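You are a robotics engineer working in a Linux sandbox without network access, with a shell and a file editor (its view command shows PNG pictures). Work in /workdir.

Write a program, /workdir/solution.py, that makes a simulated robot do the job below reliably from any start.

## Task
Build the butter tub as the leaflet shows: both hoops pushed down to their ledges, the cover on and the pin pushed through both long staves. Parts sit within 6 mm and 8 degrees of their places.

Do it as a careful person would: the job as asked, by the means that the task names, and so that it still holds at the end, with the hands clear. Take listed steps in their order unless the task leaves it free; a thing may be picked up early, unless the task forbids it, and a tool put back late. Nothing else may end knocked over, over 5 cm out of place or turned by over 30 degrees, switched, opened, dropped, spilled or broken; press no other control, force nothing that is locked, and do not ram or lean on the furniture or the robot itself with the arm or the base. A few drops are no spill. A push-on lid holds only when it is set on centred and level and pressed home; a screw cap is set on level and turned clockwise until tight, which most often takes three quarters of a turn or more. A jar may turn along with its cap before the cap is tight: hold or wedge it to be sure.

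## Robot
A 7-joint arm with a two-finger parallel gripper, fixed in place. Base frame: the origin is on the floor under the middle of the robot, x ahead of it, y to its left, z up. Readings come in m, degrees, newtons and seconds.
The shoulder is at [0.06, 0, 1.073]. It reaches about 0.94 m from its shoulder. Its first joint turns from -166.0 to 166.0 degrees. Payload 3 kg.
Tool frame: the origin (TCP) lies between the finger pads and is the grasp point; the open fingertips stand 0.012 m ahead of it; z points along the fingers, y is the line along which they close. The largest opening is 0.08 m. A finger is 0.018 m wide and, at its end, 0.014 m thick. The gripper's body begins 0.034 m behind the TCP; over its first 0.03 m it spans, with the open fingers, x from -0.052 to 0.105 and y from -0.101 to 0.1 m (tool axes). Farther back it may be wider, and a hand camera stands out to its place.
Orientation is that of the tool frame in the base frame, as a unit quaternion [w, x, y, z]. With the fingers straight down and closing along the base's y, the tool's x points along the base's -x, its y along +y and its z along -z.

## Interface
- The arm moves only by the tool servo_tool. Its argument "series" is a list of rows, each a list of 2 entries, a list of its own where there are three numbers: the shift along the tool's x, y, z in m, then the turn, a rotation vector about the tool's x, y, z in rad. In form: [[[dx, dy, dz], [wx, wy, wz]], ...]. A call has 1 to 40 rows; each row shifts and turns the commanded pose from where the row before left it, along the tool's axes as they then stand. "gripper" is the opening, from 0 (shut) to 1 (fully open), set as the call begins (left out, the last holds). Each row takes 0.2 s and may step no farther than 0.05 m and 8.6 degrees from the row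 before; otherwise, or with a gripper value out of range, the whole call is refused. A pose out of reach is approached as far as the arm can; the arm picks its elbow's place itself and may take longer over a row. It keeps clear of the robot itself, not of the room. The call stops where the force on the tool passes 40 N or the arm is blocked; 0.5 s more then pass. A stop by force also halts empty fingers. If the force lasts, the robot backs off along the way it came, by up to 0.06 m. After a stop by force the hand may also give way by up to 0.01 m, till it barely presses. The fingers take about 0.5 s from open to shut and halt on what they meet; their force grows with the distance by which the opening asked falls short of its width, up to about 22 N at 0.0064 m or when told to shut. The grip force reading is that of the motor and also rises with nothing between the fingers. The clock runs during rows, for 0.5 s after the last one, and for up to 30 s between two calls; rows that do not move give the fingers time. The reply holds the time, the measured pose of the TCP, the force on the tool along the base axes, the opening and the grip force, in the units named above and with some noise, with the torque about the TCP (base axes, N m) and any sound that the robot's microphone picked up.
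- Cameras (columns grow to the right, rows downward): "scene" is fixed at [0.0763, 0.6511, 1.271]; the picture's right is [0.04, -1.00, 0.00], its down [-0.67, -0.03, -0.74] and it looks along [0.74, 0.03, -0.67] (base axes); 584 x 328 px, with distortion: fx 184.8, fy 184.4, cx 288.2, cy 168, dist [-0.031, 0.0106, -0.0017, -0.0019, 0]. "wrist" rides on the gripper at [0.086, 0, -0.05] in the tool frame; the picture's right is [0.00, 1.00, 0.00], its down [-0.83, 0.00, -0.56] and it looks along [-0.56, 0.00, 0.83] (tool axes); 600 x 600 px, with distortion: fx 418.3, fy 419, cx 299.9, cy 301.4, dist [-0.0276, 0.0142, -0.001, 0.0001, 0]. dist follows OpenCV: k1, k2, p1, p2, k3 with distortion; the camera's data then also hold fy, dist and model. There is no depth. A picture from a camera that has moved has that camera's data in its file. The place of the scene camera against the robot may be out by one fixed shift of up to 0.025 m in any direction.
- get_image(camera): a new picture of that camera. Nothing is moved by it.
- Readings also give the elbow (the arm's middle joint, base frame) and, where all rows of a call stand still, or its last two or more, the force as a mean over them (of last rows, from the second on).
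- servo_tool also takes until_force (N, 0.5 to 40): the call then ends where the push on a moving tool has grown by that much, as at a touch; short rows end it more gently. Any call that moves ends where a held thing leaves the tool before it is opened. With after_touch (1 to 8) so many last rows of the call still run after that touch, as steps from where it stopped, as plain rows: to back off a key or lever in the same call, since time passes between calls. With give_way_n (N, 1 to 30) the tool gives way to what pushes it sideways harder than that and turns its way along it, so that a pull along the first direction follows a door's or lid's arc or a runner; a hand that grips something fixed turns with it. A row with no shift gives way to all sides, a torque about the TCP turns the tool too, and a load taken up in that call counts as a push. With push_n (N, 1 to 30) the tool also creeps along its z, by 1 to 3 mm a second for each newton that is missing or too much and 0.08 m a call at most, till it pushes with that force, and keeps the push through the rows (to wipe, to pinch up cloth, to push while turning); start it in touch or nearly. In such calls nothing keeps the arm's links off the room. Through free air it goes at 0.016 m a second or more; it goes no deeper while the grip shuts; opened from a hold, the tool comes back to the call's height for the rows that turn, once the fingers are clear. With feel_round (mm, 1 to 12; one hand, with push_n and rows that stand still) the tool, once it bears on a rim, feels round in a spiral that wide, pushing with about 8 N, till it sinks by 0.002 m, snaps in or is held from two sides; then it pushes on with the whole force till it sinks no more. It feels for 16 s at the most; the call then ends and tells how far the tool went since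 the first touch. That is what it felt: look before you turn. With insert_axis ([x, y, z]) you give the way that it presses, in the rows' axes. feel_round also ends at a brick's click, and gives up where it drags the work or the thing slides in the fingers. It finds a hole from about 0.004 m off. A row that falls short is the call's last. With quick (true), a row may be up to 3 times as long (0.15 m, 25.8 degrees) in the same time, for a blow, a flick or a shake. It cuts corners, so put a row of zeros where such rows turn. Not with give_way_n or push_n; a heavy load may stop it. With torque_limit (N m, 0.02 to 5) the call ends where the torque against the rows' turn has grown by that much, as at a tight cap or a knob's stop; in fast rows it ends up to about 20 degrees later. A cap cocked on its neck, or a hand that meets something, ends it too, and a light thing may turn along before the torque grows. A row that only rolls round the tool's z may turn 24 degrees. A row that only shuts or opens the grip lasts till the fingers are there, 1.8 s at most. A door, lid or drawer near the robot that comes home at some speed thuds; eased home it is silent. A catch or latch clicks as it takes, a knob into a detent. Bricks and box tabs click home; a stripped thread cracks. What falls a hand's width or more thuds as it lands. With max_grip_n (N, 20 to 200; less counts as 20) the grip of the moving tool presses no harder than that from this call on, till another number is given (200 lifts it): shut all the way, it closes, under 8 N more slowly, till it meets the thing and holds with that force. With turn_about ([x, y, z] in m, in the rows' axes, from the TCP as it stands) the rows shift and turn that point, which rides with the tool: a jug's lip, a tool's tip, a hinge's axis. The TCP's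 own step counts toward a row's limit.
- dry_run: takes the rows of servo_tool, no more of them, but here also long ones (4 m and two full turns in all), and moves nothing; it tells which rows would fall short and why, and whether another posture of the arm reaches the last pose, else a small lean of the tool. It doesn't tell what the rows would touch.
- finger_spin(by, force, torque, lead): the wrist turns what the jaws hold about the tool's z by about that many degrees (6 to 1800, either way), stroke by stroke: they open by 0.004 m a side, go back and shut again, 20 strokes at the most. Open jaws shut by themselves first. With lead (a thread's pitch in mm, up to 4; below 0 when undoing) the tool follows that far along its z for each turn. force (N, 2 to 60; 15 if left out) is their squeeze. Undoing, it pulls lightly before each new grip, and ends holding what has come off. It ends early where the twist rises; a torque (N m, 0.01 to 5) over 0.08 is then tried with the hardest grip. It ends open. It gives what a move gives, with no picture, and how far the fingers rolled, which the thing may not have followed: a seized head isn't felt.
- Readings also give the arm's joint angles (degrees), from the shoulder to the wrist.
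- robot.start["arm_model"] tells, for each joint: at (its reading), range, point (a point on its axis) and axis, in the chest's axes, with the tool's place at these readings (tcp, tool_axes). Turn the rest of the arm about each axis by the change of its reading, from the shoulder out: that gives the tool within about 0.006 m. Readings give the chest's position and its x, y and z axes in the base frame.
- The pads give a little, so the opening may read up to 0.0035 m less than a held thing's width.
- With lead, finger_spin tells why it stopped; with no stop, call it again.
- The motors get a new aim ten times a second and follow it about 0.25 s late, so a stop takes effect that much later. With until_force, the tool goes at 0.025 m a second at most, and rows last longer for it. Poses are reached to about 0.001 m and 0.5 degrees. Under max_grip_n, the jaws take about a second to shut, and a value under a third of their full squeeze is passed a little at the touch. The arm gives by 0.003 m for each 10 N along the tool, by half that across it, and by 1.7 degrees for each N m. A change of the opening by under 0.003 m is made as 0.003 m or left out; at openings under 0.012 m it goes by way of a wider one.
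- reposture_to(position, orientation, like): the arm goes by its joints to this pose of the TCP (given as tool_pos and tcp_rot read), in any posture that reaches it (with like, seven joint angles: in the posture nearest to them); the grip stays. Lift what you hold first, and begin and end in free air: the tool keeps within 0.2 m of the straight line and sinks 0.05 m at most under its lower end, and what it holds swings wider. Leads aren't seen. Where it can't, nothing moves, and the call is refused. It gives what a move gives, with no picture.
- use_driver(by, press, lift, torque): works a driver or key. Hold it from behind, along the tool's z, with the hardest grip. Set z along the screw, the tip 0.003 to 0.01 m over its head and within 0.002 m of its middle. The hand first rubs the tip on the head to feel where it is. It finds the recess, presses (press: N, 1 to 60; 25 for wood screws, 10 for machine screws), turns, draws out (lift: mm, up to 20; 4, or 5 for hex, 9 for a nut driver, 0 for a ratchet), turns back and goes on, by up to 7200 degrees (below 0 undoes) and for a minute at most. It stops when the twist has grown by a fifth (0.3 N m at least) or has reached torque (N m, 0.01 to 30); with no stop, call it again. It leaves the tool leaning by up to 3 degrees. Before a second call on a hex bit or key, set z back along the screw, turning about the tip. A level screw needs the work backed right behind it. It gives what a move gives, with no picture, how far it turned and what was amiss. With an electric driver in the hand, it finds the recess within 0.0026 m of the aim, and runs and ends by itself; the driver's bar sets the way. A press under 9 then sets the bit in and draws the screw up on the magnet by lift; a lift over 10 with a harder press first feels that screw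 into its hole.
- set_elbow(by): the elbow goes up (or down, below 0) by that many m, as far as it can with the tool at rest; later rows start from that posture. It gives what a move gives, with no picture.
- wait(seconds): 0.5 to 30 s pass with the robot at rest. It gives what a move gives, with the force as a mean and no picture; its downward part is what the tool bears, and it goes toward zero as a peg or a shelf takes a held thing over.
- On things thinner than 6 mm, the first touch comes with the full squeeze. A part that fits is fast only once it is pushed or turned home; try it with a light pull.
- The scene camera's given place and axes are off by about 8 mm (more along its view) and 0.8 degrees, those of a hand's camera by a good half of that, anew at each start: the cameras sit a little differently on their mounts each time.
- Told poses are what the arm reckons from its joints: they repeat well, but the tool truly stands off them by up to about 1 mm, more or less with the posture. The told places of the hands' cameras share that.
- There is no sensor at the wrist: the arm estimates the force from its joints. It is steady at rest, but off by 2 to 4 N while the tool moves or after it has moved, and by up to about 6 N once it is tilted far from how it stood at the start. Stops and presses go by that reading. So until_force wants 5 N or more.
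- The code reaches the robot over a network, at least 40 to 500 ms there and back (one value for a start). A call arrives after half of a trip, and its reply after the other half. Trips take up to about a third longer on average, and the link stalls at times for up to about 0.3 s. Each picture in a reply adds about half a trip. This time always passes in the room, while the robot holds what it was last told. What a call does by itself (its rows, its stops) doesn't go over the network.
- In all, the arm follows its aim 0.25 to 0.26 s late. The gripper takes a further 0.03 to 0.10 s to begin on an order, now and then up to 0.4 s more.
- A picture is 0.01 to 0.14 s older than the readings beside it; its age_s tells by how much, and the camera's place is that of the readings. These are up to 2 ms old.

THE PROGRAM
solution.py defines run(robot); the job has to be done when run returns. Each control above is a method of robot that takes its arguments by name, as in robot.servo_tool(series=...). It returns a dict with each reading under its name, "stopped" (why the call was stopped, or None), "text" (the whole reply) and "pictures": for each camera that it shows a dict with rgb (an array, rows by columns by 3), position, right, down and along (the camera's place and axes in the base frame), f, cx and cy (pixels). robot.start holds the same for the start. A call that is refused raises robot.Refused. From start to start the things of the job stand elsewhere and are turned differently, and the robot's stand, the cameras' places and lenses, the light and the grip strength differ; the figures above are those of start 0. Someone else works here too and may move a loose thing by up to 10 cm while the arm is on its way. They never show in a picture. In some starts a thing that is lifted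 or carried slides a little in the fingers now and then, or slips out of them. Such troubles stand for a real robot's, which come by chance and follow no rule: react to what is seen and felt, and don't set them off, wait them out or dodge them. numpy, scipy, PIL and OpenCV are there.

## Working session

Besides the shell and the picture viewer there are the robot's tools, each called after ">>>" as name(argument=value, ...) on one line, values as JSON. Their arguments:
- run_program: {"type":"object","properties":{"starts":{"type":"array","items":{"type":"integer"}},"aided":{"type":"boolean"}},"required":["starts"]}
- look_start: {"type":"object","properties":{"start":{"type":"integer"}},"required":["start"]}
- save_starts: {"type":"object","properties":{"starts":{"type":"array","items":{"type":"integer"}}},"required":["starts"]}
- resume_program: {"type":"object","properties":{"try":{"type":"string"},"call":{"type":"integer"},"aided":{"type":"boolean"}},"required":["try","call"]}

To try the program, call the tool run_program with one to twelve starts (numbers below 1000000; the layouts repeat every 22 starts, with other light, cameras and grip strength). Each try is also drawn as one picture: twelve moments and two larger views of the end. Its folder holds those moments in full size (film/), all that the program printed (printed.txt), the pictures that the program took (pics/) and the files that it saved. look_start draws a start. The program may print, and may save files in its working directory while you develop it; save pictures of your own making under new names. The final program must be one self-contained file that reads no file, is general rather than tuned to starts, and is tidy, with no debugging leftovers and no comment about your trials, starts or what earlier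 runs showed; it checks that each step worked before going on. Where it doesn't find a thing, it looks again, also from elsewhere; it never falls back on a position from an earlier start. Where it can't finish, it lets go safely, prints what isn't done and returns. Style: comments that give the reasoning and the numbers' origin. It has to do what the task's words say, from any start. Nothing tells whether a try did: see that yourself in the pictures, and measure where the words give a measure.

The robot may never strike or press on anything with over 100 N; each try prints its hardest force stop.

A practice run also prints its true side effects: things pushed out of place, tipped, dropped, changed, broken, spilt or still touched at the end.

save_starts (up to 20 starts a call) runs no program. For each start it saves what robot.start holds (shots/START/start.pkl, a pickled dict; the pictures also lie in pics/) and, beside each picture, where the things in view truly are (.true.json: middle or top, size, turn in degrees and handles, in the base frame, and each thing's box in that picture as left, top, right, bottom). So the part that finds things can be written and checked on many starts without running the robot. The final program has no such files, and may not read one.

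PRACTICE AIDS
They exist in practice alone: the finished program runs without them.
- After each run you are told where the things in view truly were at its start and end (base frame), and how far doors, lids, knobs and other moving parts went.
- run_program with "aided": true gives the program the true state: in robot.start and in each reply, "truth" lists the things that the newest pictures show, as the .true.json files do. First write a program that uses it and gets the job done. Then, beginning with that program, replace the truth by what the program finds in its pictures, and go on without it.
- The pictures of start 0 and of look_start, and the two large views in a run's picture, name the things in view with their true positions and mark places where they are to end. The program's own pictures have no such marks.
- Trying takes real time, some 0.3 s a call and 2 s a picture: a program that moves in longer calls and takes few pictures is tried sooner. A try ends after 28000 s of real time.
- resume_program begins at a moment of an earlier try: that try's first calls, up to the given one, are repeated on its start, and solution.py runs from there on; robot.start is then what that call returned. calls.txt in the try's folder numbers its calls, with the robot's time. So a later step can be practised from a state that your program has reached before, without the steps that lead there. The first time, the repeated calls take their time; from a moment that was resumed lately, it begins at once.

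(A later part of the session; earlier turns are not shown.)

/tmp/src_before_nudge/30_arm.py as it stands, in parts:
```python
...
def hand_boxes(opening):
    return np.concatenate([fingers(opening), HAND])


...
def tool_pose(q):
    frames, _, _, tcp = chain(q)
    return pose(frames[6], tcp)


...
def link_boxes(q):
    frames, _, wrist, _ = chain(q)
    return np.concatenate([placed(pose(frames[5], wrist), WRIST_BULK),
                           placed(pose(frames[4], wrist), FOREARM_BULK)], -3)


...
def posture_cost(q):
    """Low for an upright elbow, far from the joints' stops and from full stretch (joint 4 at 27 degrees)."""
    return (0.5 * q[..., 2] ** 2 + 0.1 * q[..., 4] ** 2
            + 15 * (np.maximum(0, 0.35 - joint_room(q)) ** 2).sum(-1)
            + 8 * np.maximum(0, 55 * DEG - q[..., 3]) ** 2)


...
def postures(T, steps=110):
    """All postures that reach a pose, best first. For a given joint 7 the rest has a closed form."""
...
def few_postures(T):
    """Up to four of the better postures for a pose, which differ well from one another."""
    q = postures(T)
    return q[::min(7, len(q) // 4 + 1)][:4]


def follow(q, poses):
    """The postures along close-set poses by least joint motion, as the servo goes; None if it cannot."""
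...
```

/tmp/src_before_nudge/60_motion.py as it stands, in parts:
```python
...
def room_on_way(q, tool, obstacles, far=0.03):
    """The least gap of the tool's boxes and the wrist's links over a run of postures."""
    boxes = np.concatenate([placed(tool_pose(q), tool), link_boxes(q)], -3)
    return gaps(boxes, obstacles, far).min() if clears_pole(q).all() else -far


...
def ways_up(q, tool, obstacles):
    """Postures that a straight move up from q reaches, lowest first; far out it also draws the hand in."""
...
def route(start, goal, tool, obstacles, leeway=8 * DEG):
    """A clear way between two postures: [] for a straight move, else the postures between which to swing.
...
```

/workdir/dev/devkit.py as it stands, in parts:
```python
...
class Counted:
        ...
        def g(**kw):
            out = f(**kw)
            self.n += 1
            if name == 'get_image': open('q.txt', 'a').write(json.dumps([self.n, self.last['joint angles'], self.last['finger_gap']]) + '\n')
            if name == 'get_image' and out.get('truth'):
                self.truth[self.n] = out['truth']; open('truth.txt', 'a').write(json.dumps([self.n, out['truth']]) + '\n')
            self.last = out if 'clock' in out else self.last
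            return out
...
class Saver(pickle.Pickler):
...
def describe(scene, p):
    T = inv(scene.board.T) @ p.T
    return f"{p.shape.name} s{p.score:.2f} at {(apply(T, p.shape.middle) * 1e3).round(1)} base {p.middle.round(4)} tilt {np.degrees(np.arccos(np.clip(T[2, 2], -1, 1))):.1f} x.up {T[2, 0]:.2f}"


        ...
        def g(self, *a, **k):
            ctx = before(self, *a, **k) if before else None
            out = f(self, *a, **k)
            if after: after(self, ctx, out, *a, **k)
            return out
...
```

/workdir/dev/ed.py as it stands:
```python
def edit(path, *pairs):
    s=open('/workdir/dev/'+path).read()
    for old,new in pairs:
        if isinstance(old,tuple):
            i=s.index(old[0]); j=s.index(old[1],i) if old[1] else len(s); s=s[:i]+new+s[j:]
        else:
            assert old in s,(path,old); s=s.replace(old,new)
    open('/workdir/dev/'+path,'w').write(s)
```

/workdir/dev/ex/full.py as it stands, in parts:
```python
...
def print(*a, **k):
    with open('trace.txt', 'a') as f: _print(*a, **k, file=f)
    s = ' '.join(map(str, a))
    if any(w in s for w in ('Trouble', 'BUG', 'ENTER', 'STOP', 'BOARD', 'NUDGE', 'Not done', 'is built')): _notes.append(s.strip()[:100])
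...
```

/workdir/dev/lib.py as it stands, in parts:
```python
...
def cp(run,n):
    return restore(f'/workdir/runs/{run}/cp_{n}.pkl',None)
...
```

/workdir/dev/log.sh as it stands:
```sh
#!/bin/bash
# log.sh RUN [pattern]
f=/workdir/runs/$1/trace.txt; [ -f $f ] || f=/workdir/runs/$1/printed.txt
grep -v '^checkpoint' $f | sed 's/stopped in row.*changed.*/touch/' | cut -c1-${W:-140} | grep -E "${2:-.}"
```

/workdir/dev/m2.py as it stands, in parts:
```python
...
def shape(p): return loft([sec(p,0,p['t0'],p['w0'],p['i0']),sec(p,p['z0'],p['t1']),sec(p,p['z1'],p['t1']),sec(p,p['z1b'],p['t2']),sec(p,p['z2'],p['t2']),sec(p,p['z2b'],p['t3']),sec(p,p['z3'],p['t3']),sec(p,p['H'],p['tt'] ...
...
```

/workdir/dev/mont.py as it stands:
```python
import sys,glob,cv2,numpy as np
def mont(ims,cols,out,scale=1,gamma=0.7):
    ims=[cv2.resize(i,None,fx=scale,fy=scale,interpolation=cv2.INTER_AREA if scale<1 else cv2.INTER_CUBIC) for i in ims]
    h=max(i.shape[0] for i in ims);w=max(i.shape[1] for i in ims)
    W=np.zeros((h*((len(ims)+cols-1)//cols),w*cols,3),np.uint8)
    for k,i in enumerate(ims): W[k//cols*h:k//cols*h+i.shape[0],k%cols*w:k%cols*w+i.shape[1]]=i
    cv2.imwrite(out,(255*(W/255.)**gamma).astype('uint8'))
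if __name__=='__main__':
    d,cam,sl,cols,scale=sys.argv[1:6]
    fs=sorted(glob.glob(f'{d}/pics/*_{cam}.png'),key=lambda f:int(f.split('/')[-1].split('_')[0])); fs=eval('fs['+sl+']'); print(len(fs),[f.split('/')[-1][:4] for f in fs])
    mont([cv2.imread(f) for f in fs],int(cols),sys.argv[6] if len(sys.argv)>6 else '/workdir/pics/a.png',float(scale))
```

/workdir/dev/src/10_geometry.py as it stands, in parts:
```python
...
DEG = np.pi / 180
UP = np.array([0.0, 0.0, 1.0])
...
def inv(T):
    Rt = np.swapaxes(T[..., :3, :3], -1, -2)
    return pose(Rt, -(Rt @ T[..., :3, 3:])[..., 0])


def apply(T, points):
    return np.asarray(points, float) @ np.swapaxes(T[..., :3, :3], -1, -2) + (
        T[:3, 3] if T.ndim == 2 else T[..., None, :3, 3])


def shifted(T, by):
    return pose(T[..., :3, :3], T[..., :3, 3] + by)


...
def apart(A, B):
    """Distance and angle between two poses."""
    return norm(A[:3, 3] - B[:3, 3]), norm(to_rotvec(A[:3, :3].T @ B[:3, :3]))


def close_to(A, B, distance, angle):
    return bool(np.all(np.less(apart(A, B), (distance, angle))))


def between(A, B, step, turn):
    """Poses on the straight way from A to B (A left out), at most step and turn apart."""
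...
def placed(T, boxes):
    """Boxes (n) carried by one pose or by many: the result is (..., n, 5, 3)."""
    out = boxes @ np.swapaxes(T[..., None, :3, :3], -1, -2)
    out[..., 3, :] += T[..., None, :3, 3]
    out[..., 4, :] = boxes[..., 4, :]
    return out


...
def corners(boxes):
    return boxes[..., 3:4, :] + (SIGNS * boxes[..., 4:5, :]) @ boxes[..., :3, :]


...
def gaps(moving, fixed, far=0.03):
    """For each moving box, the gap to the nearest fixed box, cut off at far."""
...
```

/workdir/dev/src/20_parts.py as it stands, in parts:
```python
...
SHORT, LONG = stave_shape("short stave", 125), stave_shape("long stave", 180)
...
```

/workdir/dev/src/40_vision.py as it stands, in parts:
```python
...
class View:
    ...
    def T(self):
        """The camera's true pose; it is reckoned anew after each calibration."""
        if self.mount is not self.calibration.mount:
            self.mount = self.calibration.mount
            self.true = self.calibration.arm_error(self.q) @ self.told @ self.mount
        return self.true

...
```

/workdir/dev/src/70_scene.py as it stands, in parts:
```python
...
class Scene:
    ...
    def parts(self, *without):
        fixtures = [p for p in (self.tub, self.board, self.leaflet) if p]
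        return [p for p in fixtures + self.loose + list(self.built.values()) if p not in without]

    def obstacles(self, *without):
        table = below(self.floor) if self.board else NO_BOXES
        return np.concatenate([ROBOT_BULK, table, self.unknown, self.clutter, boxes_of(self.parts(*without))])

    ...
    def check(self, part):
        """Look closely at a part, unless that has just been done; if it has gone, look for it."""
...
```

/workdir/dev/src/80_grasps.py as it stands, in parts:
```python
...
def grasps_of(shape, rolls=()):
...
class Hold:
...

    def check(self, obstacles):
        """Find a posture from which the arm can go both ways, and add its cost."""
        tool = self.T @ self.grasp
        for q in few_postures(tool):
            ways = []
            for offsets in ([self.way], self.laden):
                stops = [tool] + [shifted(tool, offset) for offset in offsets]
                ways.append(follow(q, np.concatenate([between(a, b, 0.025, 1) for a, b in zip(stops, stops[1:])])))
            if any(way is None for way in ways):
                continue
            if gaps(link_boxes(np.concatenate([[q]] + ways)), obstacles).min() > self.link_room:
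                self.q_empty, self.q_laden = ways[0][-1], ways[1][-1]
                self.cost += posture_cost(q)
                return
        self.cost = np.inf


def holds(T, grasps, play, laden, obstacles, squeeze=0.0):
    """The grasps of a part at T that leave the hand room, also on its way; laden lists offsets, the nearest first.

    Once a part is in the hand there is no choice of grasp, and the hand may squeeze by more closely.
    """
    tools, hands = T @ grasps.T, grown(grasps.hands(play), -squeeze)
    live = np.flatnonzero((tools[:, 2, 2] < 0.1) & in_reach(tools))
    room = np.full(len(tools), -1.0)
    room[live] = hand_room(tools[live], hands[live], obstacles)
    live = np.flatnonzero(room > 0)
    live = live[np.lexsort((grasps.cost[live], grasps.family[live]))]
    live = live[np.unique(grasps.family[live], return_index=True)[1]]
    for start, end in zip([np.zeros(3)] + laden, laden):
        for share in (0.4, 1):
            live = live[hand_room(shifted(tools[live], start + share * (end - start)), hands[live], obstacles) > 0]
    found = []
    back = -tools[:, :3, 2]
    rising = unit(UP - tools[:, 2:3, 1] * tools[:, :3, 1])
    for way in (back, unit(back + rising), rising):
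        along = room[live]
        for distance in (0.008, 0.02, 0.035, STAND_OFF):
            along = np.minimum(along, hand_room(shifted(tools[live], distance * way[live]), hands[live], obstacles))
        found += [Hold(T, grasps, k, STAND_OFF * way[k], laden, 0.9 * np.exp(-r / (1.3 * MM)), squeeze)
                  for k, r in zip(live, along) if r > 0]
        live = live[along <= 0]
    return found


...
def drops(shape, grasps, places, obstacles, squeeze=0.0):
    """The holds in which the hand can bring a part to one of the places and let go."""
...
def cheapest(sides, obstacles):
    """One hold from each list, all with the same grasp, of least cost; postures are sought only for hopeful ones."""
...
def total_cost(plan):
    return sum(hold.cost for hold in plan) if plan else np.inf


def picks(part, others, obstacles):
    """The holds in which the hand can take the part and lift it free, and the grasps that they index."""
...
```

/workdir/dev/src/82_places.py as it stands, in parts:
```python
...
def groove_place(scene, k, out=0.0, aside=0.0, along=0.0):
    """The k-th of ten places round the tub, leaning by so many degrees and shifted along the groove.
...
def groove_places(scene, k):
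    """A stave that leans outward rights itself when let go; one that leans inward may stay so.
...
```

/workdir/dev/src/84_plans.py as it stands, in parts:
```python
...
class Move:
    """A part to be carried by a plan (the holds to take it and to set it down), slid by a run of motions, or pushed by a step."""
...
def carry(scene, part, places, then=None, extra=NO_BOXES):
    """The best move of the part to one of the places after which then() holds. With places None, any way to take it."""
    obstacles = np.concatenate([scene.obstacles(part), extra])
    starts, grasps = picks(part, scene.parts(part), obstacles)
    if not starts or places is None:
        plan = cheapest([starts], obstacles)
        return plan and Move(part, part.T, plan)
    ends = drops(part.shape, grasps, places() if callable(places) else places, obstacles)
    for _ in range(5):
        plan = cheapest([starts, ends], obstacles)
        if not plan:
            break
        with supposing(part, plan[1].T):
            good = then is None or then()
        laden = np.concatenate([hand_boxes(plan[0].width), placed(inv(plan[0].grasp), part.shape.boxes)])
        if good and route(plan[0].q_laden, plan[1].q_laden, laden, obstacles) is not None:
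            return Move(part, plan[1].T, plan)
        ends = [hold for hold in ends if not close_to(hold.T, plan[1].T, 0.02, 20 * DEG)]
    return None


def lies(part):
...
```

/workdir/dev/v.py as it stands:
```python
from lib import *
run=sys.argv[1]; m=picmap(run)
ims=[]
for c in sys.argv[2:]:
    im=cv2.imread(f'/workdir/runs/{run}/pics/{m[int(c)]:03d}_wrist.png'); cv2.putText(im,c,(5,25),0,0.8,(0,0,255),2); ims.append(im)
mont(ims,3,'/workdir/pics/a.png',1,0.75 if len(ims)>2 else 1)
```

```bash
cd /workdir/dev; cat > t4.py <<'EOF'
from lib import *
run='048_start278'; j=cp(run,417); s=j.scene
for p in s.loose: print(describe(s,p))
print('strays',(apply(inv(s.board.T),s.strays.reshape(-1,3))*1e3).round())
print(describe(s,s.tub), {k:(apply(inv(groove_place(s,k).T)@p.T,p.shape.height*UP)[:2]*1e3).round(1) for k,p in s.built.items()})
goals=groove_places(s,6)
for name,ob in (('all',s.obstacles()),('noloose',s.obstacles(*s.loose))):
    print(name,total_cost(cheapest([drops(SHORT,grasps_of(SHORT),goals,ob)],ob)))
s.strays=s.strays[:0]; ob=s.obstacles()
print(total_cost(cheapest([drops(SHORT,grasps_of(SHORT),goals,ob)],ob)))
EOF
python t4.py; W=170 ./log.sh 048_start278 | sed -n '/^\[360/,/^\[442/p'
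```

```text
light hoop s0.78 at [175.   25.    8.6] base [0.5941 0.2897 0.7382] tilt 0.2 x.up 0.00
dark hoop s0.75 at [ 240.9 -154.7    8.9] base [0.5134 0.1161 0.7385] tilt 0.1 x.up 0.00
cover s0.83 at [398.1  46.1  15.6] base [0.7665 0.1467 0.7453] tilt 0.2 x.up -0.00
short stave s0.82 at [-522.8   34.7   -3.7] base [0.1082 0.7907 0.7261] tilt 94.1 x.up -0.99
short stave s0.82 at [-395.6   91.7    6.5] base [0.2384 0.7409 0.7362] tilt 94.1 x.up -0.99
short stave s0.77 at [-269.1   68.7    6.5] base [0.3115 0.635  0.7362] tilt 93.8 x.up -1.00
short stave s0.83 at [-448.2 -153.9   -0.7] base [0.0274 0.6047 0.729 ] tilt 90.1 x.up -0.96
pin s0.83 at [ -14.2 -160.    16.9] base [0.3295 0.2931 0.7466] tilt 89.8 x.up -1.00
strays [[-238.   80.   58.]
 [-286.   79.   59.]]
tub bottom s0.75 at [ 0.9  0.  14.1] base [0.4535 0.3954 0.7438] tilt 0.0 x.up 0.00 {0: array([-0.8, -0.2]), 5: array([-0.5,  1.1]), 1: array([-1.5, -0.6]), 4: array([-1.4,  1.1]), 2: array([-0.9,  0.7]), 3: array([-0.7,  0.2])}
all 0.7756123578071427
noloose 0.7756123578071427
0.7756123578071427
[360 t581 c68] MOVE short stave (-376,-135,62) up [-0. -0.  1.] -> 3 (-21,60,68) c0.4
   BOARD moved [-1.7 -0.2 -0. ] [ 0. -0. -0.]
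   update short stave True s0.87 2 [ 2.6 -0.1  0. ] [ 0.2 -0.2  0.2]
  take w8 at [  4.   0. 111.] way [ 0.  0. -1.] down -1.00 
   glance [-0.   0.  -0.1]
   held s0.80   [378 t608 c68] in hand gap 7.5 True [-0.  -0.2 -0.3] [ 0.2 -0.1  0.3]
   held s0.79   [383 t617 c69] in hand gap 7.5 True [ 0.9 -0.1 -0.3] [-0. -0.  0.]
   tub True s0.68 [-0.4  0.4  0. ] [-0.   0.  -0.1]
   feel short 3.6 F [ 1.4 -0.6  2.3] touch
   tub True s0.69 [0.2 0.1 0. ] [-0.  0.  0.]
   tub True s0.74 [0. 0. 0.] [-0. -0. -0.]
  TUB doubt [4] 0:0.78(-0.8,-0.5) 1:0.71(-1.4,-0.5) 2:0.72(-0.9,0.7) 3:0.71(-0.7,-0.2) 4:0.64(-1.4,0.5) 5:0.78(-0.7,0.6)
   tub True s0.73 [-0.1 -0.4  0. ] [ 0. -0. -0.]
   tub True s0.75 [0. 0. 0.] [ 0. -0.  0.]
  TUB doubt [] 0:0.85(-0.8,-0.2) 1:0.83(-1.5,-0.6) 2:0.81(-0.9,0.7) 3:0.74(-0.7,0.2) 4:0.61(-1.4,1.1) 5:0.80(-0.5,1.1)
   update light hoop True s0.78 6 [ 0.1  0.1 -0.1] [-0. -0.  0.]
   update dark hoop True s0.75 3 [0.2 0.3 0.1] [ 0.1 -0.1 -0. ]
   update short stave True s0.77 3 [ 0.  -0.   0.4] [-0.1 -0.2 -0.1]
   update pin True s0.83 6 [ 0.3  0.1 -0.1] [-0.  -0.2 -0.1]
[417 t666 c72] SEARCH 7 missing {} strays 1 UNSEEN [] UNTRUE []
[417 t666 c74] MOVE short stave (-396,92,6) up [-0.99  0.09 -0.07] -> None (390,-150,6) c3.7
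   update short stave True s0.89 2 [ 0.2 -0.2  0.2] [ 0.  -0.1 -0.2]
  take w40 at [-5.  0. 64.] way [0.98 0.   0.21] down -0.99 shallow
   glance [-0.1  0.2  0.1]
   feel short 1.7 F [ 1.4 -1.1  3.3] None
   feel short 1.5 F [2.4 1.6 1. ] None
   held s0.80   [434 t694 c75] in hand gap 38.8 True [0.3 0.2 0. ] [-0.1 -0.2 -0.7]
   held s0.76   [439 t702 c75] in hand gap 38.8 True [ 0.1 -0.9  0.1] [-0.1  0.2  0.1]
   feel short 4.6 F [1.7 3.4 1.5] touch
[442 t711 c80] MOVE short stave (-523,35,-4) up [-0.99 -0.09 -0.07] -> None (290,-0,6) c4.5
```

```bash
cd /workdir/dev; cat > t4.py <<'EOF'
from lib import *
run='048_start278'; j=cp(run,688); s=j.scene
for p in s.loose: print(describe(s,p))
goals=groove_places(s,6)
print([ (apply(inv(groove_place(s,6).T)@g.T,[(0,0,0),(0,0,0.125)])*1e3).round(1).tolist() for g in goals])
ob=s.obstacles(); G=grasps_of(SHORT)
D=drops(SHORT,G,goals,ob)
for h in D: h.check(ob)
for h in sorted(D,key=lambda h:h.cost)[:25]: print('w%.0f'%(h.width*1e3),(h.grasp[:3,3]*1e3).round(),h.grasp[:3,2].round(2),h.grasp[:3,0].round(2),'%.2f'%h.cost,goals.index(h.place))
print(len(D))
for part in [p for p in s.loose if p.shape is SHORT and p.T[2,2]>0.9]:
    obstacles=s.obstacles(part)
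    starts,grasps=picks(part,s.parts(part),obstacles)
    ends=drops(SHORT,grasps,goals,obstacles)
    print(len(starts),len(ends))
    for h in ends: 
        h.check(obstacles); print('  w%.0f'%(h.width*1e3),(h.grasp[:3,3]*1e3).round(),h.grasp[:3,2].round(2),h.grasp[:3,0].round(2),'%.2f'%h.cost)
    plan=cheapest([starts,ends],obstacles); print(total_cost(plan))
EOF
python t4.py | head -90
```

```text
light hoop s0.78 at [175.   25.    8.6] base [0.5941 0.2897 0.7382] tilt 0.2 x.up 0.00
dark hoop s0.84 at [ 189.9 -150.9    8.5] base [0.4801 0.1549 0.7381] tilt 0.2 x.up -0.00
cover s0.83 at [398.1  46.1  15.6] base [0.7665 0.1467 0.7453] tilt 0.2 x.up -0.00
short stave s0.92 at [291.    0.3   6.2] base [0.6585 0.1901 0.7358] tilt 94.9 x.up -1.00
short stave s0.86 at [-209.6    4.4   62.5] base [0.308  0.5475 0.7922] tilt 0.2 x.up -0.00
short stave s0.92 at [-319.8 -134.6   62.5] base [0.1317 0.5274 0.7922] tilt 0.1 x.up 0.00
short stave s0.86 at [-264.7    4.7   62.6] base [0.2692 0.5868 0.7923] tilt 0.5 x.up 0.01
pin s0.83 at [ -14.2 -160.    16.9] base [0.3295 0.2931 0.7466] tilt 89.8 x.up -1.00
[[[-0.1, 0.6, 0.1], [1.4, 0.6, 125.1]], [[-0.4, 0.3, 0.3], [3.9, 2.6, 125.2]]]
w8 [  4.   8. 121.] [ 0.  0. -1.] [ 0. -1. -0.] 0.78 1
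w8 [  4.   4. 121.] [ 0.   -0.1  -0.99] [-0.   -0.99  0.1 ] 0.89 1
w8 [  4.   8. 121.] [ 0.   -0.1  -0.99] [-0.   -0.99  0.1 ] 0.94 1
w8 [  4.   8. 121.] [ 0.  0. -1.] [ 0. -1. -0.] 1.09 0
w40 [ 21.   0. 104.] [-0.57  0.   -0.82] [-0.82  0.    0.57] 1.12 1
w8 [  4.   4. 121.] [ 0.   -0.1  -0.99] [-0.   -0.99  0.1 ] 1.13 0
w8 [  4.   8. 121.] [ 0.   -0.1  -0.99] [-0.   -0.99  0.1 ] 1.15 0
w8 [  4.   4. 117.] [ 0.   -0.1  -0.99] [-0.   -0.99  0.1 ] 1.25 1
w40 [ 21.   0. 104.] [-0.57  0.   -0.82] [ 0.82  0.   -0.57] 1.60 1
9
515 7
  w8 [  4.   8. 121.] [ 0.  0. -1.] [ 0. -1. -0.] 1.09
  w8 [  4.   4. 121.] [ 0.   -0.1  -0.99] [-0.   -0.99  0.1 ] 1.13
  w8 [  4.   8. 121.] [ 0.   -0.1  -0.99] [-0.   -0.99  0.1 ] 1.15
  w8 [  4.   8. 121.] [ 0.  0. -1.] [ 0. -1. -0.] 0.78
  w8 [  4.   4. 121.] [ 0.   -0.1  -0.99] [-0.   -0.99  0.1 ] 0.89
  w8 [  4.   8. 121.] [ 0.   -0.1  -0.99] [-0.   -0.99  0.1 ] 0.94
  w8 [  4.   4. 117.] [ 0.   -0.1  -0.99] [-0.   -0.99  0.1 ] 1.25
1.8054851012236135
651 7
  w8 [  4.   8. 121.] [ 0.  0. -1.] [ 0. -1. -0.] 1.09
  w8 [  4.   4. 121.] [ 0.   -0.1  -0.99] [-0.   -0.99  0.1 ] 1.13
  w8 [  4.   8. 121.] [ 0.   -0.1  -0.99] [-0.   -0.99  0.1 ] 1.15
  w8 [  4.   8. 121.] [ 0.  0. -1.] [ 0. -1. -0.] 0.78
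  w8 [  4.   4. 121.] [ 0.   -0.1  -0.99] [-0.   -0.99  0.1 ] 0.89
  w8 [  4.   8. 121.] [ 0.   -0.1  -0.99] [-0.   -0.99  0.1 ] 0.94
  w8 [  4.   4. 117.] [ 0.   -0.1  -0.99] [-0.   -0.99  0.1 ] 1.25
1.8051312456597421
457 7
  w8 [  4.   8. 121.] [ 0.  0. -1.] [ 0. -1. -0.] 1.09
  w8 [  4.   4. 121.] [ 0.   -0.1  -0.99] [-0.   -0.99  0.1 ] 1.13
  w8 [  4.   8. 121.] [ 0.   -0.1  -0.99] [-0.   -0.99  0.1 ] 1.15
  w8 [  4.   8. 121.] [ 0.  0. -1.] [ 0. -1. -0.] 0.78
  w8 [  4.   4. 121.] [ 0.   -0.1  -0.99] [-0.   -0.99  0.1 ] 0.89
  w8 [  4.   8. 121.] [ 0.   -0.1  -0.99] [-0.   -0.99  0.1 ] 0.94
  w8 [  4.   4. 117.] [ 0.   -0.1  -0.99] [-0.   -0.99  0.1 ] 1.25
1.80517393705246
```

```bash
cd /workdir/dev; cat > t4.py <<'EOF'
from lib import *
run='048_start278'; j=cp(run,688); s=j.scene
goals=groove_places(s,6)
for part in [p for p in s.loose if p.shape is SHORT and p.T[2,2]>0.9]:
    obstacles=s.obstacles(part)
    starts,grasps=picks(part,s.parts(part),obstacles)
    ends=drops(SHORT,grasps,goals,obstacles)
    plan=cheapest([starts,ends],obstacles)
    laden = np.concatenate([hand_boxes(plan[0].width), placed(inv(plan[0].grasp), part.shape.boxes)])
    a,b=plan[0].q_laden,plan[1].q_laden
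    print((a/DEG).round(),(b/DEG).round(),route(a,b,laden,obstacles))
    for q in (a,b):
        U=ways_up(q,laden,obstacles); print(len(U),[round(room_on_way(u,laden,obstacles,0.1)*1e3) for u in U],[(tool_pose(u)[:3,3]-tool_pose(q)[:3,3]).round(2).tolist() for u in U])
    print(carry(s,part,goals) is not None)
print((apply(inv(s.board.T),corners(s.leaflet.boxes)[0])*1e3).round())
EOF
python t4.py | head -90
```

```text
[ 67.  22.  -2. 114.   1.  44.  20.] [  -3.    5.   55.  136.   -8.   40. -203.] None
9 [38, 42, 45, 48, 55, 85, 100, 100, 100] [[0.0, 0.0, 0.0], [-0.0, -0.0, 0.03], [-0.0, -0.0, 0.06], [-0.0, -0.0, 0.09], [-0.0, -0.0, 0.12], [-0.0, -0.0, 0.15], [-0.0, -0.0, 0.19], [-0.0, -0.0, 0.24], [-0.0, -0.0, 0.3]]
1 [6] [[0.0, 0.0, 0.0]]
False
[ 81.  12.   1. 129.  -0.  39.  38.] [  -3.    5.   55.  136.   -8.   40. -203.] None
9 [39, 69, 99, 100, 100, 100, 100, 100, 100] [[0.0, 0.0, 0.0], [-0.0, -0.0, 0.03], [-0.0, -0.0, 0.06], [-0.0, -0.0, 0.09], [-0.0, -0.0, 0.12], [-0.0, -0.0, 0.15], [-0.0, -0.0, 0.19], [-0.0, -0.0, 0.24], [-0.0, -0.0, 0.3]]
1 [6] [[0.0, 0.0, 0.0]]
False
[ 71.  25.  -1. 108.   0.  47.  26.] [  -3.    5.   55.  136.   -8.   40. -203.] None
9 [38, 41, 41, 41, 56, 86, 100, 100, 100] [[0.0, 0.0, 0.0], [-0.0, -0.0, 0.03], [-0.0, -0.0, 0.06], [-0.0, -0.0, 0.09], [-0.0, -0.0, 0.12], [-0.0, -0.0, 0.15], [-0.0, -0.0, 0.19], [-0.0, -0.0, 0.24], [-0.0, -0.0, 0.3]]
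1 [6] [[0.0, 0.0, 0.0]]
False
[[  33.  151.  -25.]
 [   8.  314.  261.]
 [  12.  284. -102.]
 [ -13.  447.  183.]
 [ 465.  219.  -25.]
 [ 439.  382.  261.]
 [ 444.  352. -102.]
 [ 419.  515.  183.]]
```

```bash
cd /workdir/dev; cat >> t4.py <<'EOF'
print('---')
T=tool_pose(b); print((inv(s.tub.T)@T).round(3))
for rise in (0.03,0.06,0.09,0.12):
    w=follow(b,between(T,shifted(T,rise*UP),0.02,1))
    print(rise,None if w is None else ((w[-1]/DEG).round(),[round(room_on_way(x,laden,obstacles,0.1)*1e3) for x in w]))
print((postures(plan[1].T@plan[1].grasp)/DEG).round()); print(posture_cost(postures(plan[1].T@plan[1].grasp)).round(2))
print((few_postures(plan[1].T@plan[1].grasp)/DEG).round())
EOF
python t4.py | sed -n '/---/,$p'; cat /tmp/pinreg.txt
```

```text
---
[[-0.596  0.803  0.018 -0.059]
 [ 0.803  0.595  0.034 -0.055]
 [ 0.017  0.035 -0.999  0.215]
 [ 0.     0.     0.     1.   ]]
0.03 None
0.06 None
0.09 None
0.12 None
[[   9.   20.   39.  135.  -28.   30. -191.]
 [  15.   19.   34.  135.  -24.   29. -194.]
 [   3.   22.   44.  134.  -32.   32. -188.]
 [  -1.   24.   49.  134.  -37.   33. -185.]
 [  21.   17.   28.  135.  -19.   28. -197.]
 [  -6.   27.   54.  133.  -41.   35. -182.]
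 [ -10.   30.   58.  133.  -46.   37. -179.]
 [  28.   16.   21.  136.  -15.   28. -200.]
 [ -14.   34.   62.  132.  -51.   40. -176.]
 [ -17.   38.   66.  132.  -56.   44. -173.]
 [ -21.   44.   70.  131.  -62.   48. -170.]
 [  35.   16.   14.  136.  -11.   27. -203.]
 [ -24.   51.   74.  130.  -68.   55. -167.]
 [ 125.   50.  -73.  131.   65.   52.  107.]
 [ 122.   43.  -69.  131.   59.   46.  110.]
 [ 119.   38.  -65.  132.   54.   42.  113.]]
[0.28 0.3  0.33 0.41 0.42 0.49 0.57 0.63 0.66 0.75 0.85 0.93 0.97 1.23 1.39 1.64]
[[   9.   20.   39.  135.  -28.   30. -191.]
 [  -6.   27.   54.  133.  -41.   35. -182.]
 [ -21.   44.   70.  131.  -62.   48. -170.]
 [ 119.   38.  -65.  132.   54.   42.  113.]]
034_start0 13s OK  [-156.  128.    3.] good [0.57, 0.43] bad [(0.37, 476)]
034_start4 11s OK  [ -13. -160.   17.] good [0.77, 0.77] bad [(0.37, 99)]
```

```bash
cd /workdir/dev; cat > e1.py <<'EOF'
from ed import edit
edit('src/80_grasps.py',
(('    def check(self, obstacles):','def holds('),'''    def check(self, obstacles):
        """Find the best posture from which the arm can go both ways, and add its cost where that is highest."""
        tool, least = self.T @ self.grasp, np.inf
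        for q in few_postures(tool):
            if posture_cost(q) > least - 0.15:
                break
            ways = []
            for offsets in ([self.way], self.laden):
                stops = [tool] + [shifted(tool, offset) for offset in offsets]
                ways.append(follow(q, np.concatenate([between(a, b, 0.025, 1) for a, b in zip(stops, stops[1:])])))
            if all(way is not None for way in ways):
                run = np.concatenate([[q]] + ways)
                if posture_cost(run).max() < least and gaps(link_boxes(run), obstacles).min() > self.link_room:
                    least, self.q_empty, self.q_laden = posture_cost(run).max(), ways[0][-1], ways[1][-1]
        self.cost += least


'''))
edit('src/84_plans.py',
('''        if good and route(plan[0].q_laden, plan[1].q_laden, laden, obstacles) is not None:
            return Move(part, plan[1].T, plan)
        ends = [hold for hold in ends if not close_to(hold.T, plan[1].T, 0.02, 20 * DEG)]
''','''        if good and route(plan[0].q_laden, plan[1].q_laden, laden, obstacles) is not None:
            return Move(part, plan[1].T, plan)
        # Where only the way is lacking, the place is still tried with the hand standing otherwise.
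        ends = [hold for hold in ends if not close_to(hold.T, plan[1].T, 0.02, 20 * DEG)
                or good and apart(hold.grasp, plan[1].grasp)[1] > 20 * DEG]
'''))
EOF
python e1.py; python t4.py | sed -n '1,/---/p' | cut -c1-150; cat cov.py
```

```text
[ 67.  22.  -2. 114.   1.  44.  20.] [ -25.   13.   77.  136.  -21.   42. -194.] [array([ 1.1728,  0.3813, -0.0297,  1.9892,  0.0207,  0.772 ,  0.3473
9 [38, 42, 45, 48, 55, 85, 100, 100, 100] [[0.0, 0.0, 0.0], [-0.0, -0.0, 0.03], [-0.0, -0.0, 0.06], [-0.0, -0.0, 0.09], [-0.0, -0.0, 0.12], [-0.0, -0.
9 [6, 16, 26, 37, 31, 60, 100, 100, 100] [[0.0, 0.0, 0.0], [-0.01, -0.01, 0.03], [-0.01, -0.02, 0.06], [-0.02, -0.02, 0.09], [0.0, -0.0, 0.12], [-0.0,
True
[ 81.  12.   1. 129.  -0.  39.  38.] [ -25.   13.   77.  136.  -21.   42. -194.] [array([ 1.4202,  0.1527,  0.012 ,  2.2394, -0.0044,  0.7503,  0.6558
9 [39, 69, 99, 100, 100, 100, 100, 100, 100] [[0.0, 0.0, 0.0], [-0.0, -0.0, 0.03], [-0.0, -0.0, 0.06], [-0.0, -0.0, 0.09], [-0.0, -0.0, 0.12], [-0.0, 
9 [6, 16, 26, 37, 31, 60, 100, 100, 100] [[0.0, 0.0, 0.0], [-0.01, -0.01, 0.03], [-0.01, -0.02, 0.06], [-0.02, -0.02, 0.09], [0.0, -0.0, 0.12], [-0.0,
True
[ 71.  25.  -1. 108.   0.  47.  26.] [ -25.   13.   77.  136.  -21.   42. -194.] [array([ 1.2448,  0.2614, -0.0163,  1.7488, -0.002 ,  1.1367,  0.45  
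9 [38, 41, 41, 41, 56, 86, 100, 100, 100] [[0.0, 0.0, 0.0], [-0.0, -0.0, 0.03], [-0.0, -0.0, 0.06], [-0.0, -0.0, 0.09], [-0.0, -0.0, 0.12], [-0.0, -0.
9 [6, 16, 26, 37, 31, 60, 100, 100, 100] [[0.0, 0.0, 0.0], [-0.01, -0.01, 0.03], [-0.01, -0.02, 0.06], [-0.02, -0.02, 0.09], [0.0, -0.0, 0.12], [-0.0,
True
[[  33.  151.  -25.]
 [   8.  314.  261.]
 [  12.  284. -102.]
 [ -13.  447.  183.]
 [ 465.  219.  -25.]
 [ 439.  382.  261.]
 [ 444.  352. -102.]
 [ 419.  515.  183.]]
---
# coverage of lying staves: can the planner get at them?
from lib import *
from scipy.optimize import minimize
def settle(s,shape,x,y,yaw,flat):
    base=pose(rot(2,yaw),(x,y,0))@resting(shape,flat); m=apply(base,shape.middle)
    pts=np.concatenate([shape.points, apply(np.eye(4),np.array([(0,yy,zz) for yy in np.linspace(-.017,.017,5) for zz in np.linspace(0,shape.height,25)]))])
    def T_of(a): 
        R=rot(2,yaw)@rot(1,a[0])@rot(0,a[1])@rot(2,-yaw); return pose(R,m-R@m)@base
    def lift(a):
        P=apply(T_of(a),pts); g=np.where(within(P,BOARD_AREA),0,-0.01); return (g-P[:,2]).max()
    best=min(product(np.arange(-9,9.1,0.5)*DEG,np.arange(-24,24.1,2)*DEG),key=lift)
    return s.board.T@shifted(T_of(best),lift(best)*UP)
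def last_stave_scene(run):
    L=sorted(int(f.split('_')[-1][:-4]) for f in glob.glob(f'/workdir/runs/{run}/cp_*.pkl'))
    for n in L:
        j=cp(run,n)
        if len(j.scene.built)>=9: return n
if __name__=='__main__':
    rng=np.random.default_rng(int(sys.argv[1])); runs=sys.argv[3:]; N=int(sys.argv[2])
    at={r:last_stave_scene(r) for r in runs}
    for it in range(N):
        run=runs[it%len(runs)]; s=cp(run,at[run]).scene; s.loose=[p for p in s.loose if p.shape is not SHORT]
        while True:
            x,y,yaw,flat=rng.uniform(-.56,-.05),rng.uniform(-.2,.18),rng.uniform(0,2*np.pi),rng.random()<.5
            part=Part(SHORT,settle(s,SHORT,x,y,yaw,flat),0.8)
            if gaps(part.boxes,np.concatenate([s.board.boxes[1:],boxes_of(s.parts(s.board))])).min()>0.002: break
        if os.environ.get('ONLY') and str(it) not in os.environ['ONLY'].split(','): continue
        s.loose.append(part); k=[k for k in range(10) if k not in s.built][0]; goals=groove_places(s,k); log=[]; t=time.time()
        ok=False
        for step in range(6):
            mv=next_move(s,SHORT,goals)
            if not mv: break
            e=apply(inv(s.board.T),apply(mv.end,mv.part.shape.middle))*1e3
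            log.append(('' if mv.part is part else mv.part.shape.name+' ')+('carry' if mv.plan else 'slide' if mv.step is None else 'nudge')+'(%.0f,%.0f)'%tuple(e[:2]))
            if mv.plan and mv.part is part and (mv.plan[1].place.name is not None or not mv.plan[1].place.lying): ok=True; break
            if not mv.plan: s.slides.append((mv.part.T,mv.end))
            mv.part.T=mv.end
        sh=apply(inv(s.board.T),SHOULDER)
        print(it,'ok  ' if ok else 'FAIL',run[4:],'(%.0f,%.0f) yaw %.0f flat %d reach %.2f'%(x*1e3,y*1e3,yaw/DEG,flat,np.hypot(x-sh[0],y-sh[1])),' '.join(log),'%.0fs'%(time.time()-t),flush=True)
```

```bash
cd /workdir/dev; W=170 ./log.sh 048_start279 | sed -n '/^\[118/,/^\[183.*MOVE/p'; grep -E 'get_image' /workdir/runs/048_start279/calls.txt | awk '$1>118 && $1<184 {printf $1" "}'; W=170 ./log.sh 048_start279 | sed -n '/^\[507/,/^\[560.*MOVE/p';  grep -E 'get_image' /workdir/runs/048_start279/calls.txt | awk '$1>507 && $1<560 {printf $1" "}'
```

```text
[118 t198 c48] MOVE short stave (15,100,6) up [-0.99 -0.09 -0.07] -> slide -22 (-80,164,-4) cinf
   update short stave True s0.77 2 [ 0.1 -0.   0.3] [-0.  -0.2  0.4]
   glance [-0.   0.1 -0.2]
   feel short 8.2 F [-1.1  0.9 -0.4] touch
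   update short stave True s0.87 2 [ 0.8 -3.4 -0. ] [-1.3 -0.1  8.2]
[140 t230 c50] MOVE short stave (2,111,6) up [-1.    0.06 -0.07] -> None (-265,-135,62) c3.2
   update short stave True s0.87 2 [ 0. -0. -0.] [-0. -0.  0.]
  take w38 at [ -5.   0. 110.] way [ 0.98  0.   -0.17] down -0.97 shallow
   glance [-0.  -0.1  0.1]
   held s0.78   [151 t250 c50] in hand gap 36.7 True [-2.3  0.2  0.9] [-0.   1.2 -3.2]
  [152 t252 c50] STOP servo_tool [-0.3  1.1 -0.9] stopped in row 3: the held thing left the tool; the commanded pose is now the measured one
   tub True s0.72 [0.  0.4 0. ] [ 0. -0.  0.]
   tub True s0.72 [-0.  0. -0.] [ 0. -0. -0.]
  TUB doubt [] 
   update light hoop True s0.78 6 [0.3 0.3 0.1] [-0.1  0.   0. ]
   update long stave True s0.88 6 [ 0.2 -0.4  0.2] [-0.  -0.1  0.1]
   update short stave True s0.74 3 [0.2 0.5 0. ] [-0.2 -0.1  0.3]
[183 t292 c55] SEARCH 7 missing {'short stave': 1} strays 6 UNSEEN [('short stave', [7.0, 160.0, 8.0], 90)] UNTRUE []
[183 t292 c55] Trouble: the short stave slipped out of the fingers
[183 t292 c57] MOVE long stave (-168,-74,5) up [-1.   -0.07 -0.05] -> None (315,25,5) c5.3
123 126 130 137 140 144 151 154 161 164 167 172 177 180 183 [507 t845 c86] MOVE short stave (-320,5,62) up [-0. -0.  1.] -> 3 (-18,61,68) c0.5
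   update short stave True s0.82 2 [-0.9 -0.8  0. ] [-0.1  0.   0.5]
  take w8 at [  4.   0. 111.] way [ 0.  0. -1.] down -1.00 
   glance [-0.4  0.2  0.3]
   held s0.79   [527 t875 c86] in hand gap 7.3 True [-0.   0.2 -0.6] [-0.   0.   0.1]
  [528 t878 c86] STOP reposture_to [ 2.6 -3.4  0.5] the held thing left the tool; the commanded pose is now the measured one
   tub True s0.68 [-0.1 -0.  -0. ] [ 0. -0.  0.]
   tub True s0.71 [ 0. -0. -0.] [-0.  0.  0.]
  TUB doubt [] 0:0.71(-1.4,-0.9) 1:0.71(-1.4,-0.3) 2:0.82(-1.0,0.1) 4:0.73(-1.3,-0.3) 5:0.78(-0.8,-0.6)
   update light hoop True s0.79 3 [0.2 0.2 0.2] [0. 0. 0.]
   update pin True s0.77 5 [ 0.2  0.5 -0.3] [-0.1 -0.3  1.8]
[560 t921 c92] SEARCH 7 missing {'short stave': 1} strays 6 UNSEEN [('short stave', [7.0, 160.0, 8.0], 90)] UNTRUE []
[560 t921 c92] Trouble: the short stave slipped out of the fingers
[560 t921 c112] MOVE short stave (-370,-111,26) up [-1.    0.08 -0.01] -> None (-265,5,62) c2.8
510 516 520 527 530 535 541 544 548 554 557 
```

```bash
cd /workdir/dev; python v.py 048_start279 151 164 177; cp /workdir/pics/a.png /workdir/pics/b.png;  grep -E 'get_image' /workdir/runs/048_start279/calls.txt | awk '$1>745 && $1<780 {printf $1" "}'; python v.py 048_start279 541 554 $(grep -E 'get_image' /workdir/runs/048_start279/calls.txt | awk '$1>757 && $1<768 {printf $1" "}' | cut -d' ' -f1); python -c "
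import cv2,numpy as np
cv2.imwrite('/workdir/pics/a.png',np.vstack([cv2.imread('/workdir/pics/b.png'),cv2.imread('/workdir/pics/a.png')]))"
```

```text
747 750 753 756 759 762 765 768 771 774 777 
```

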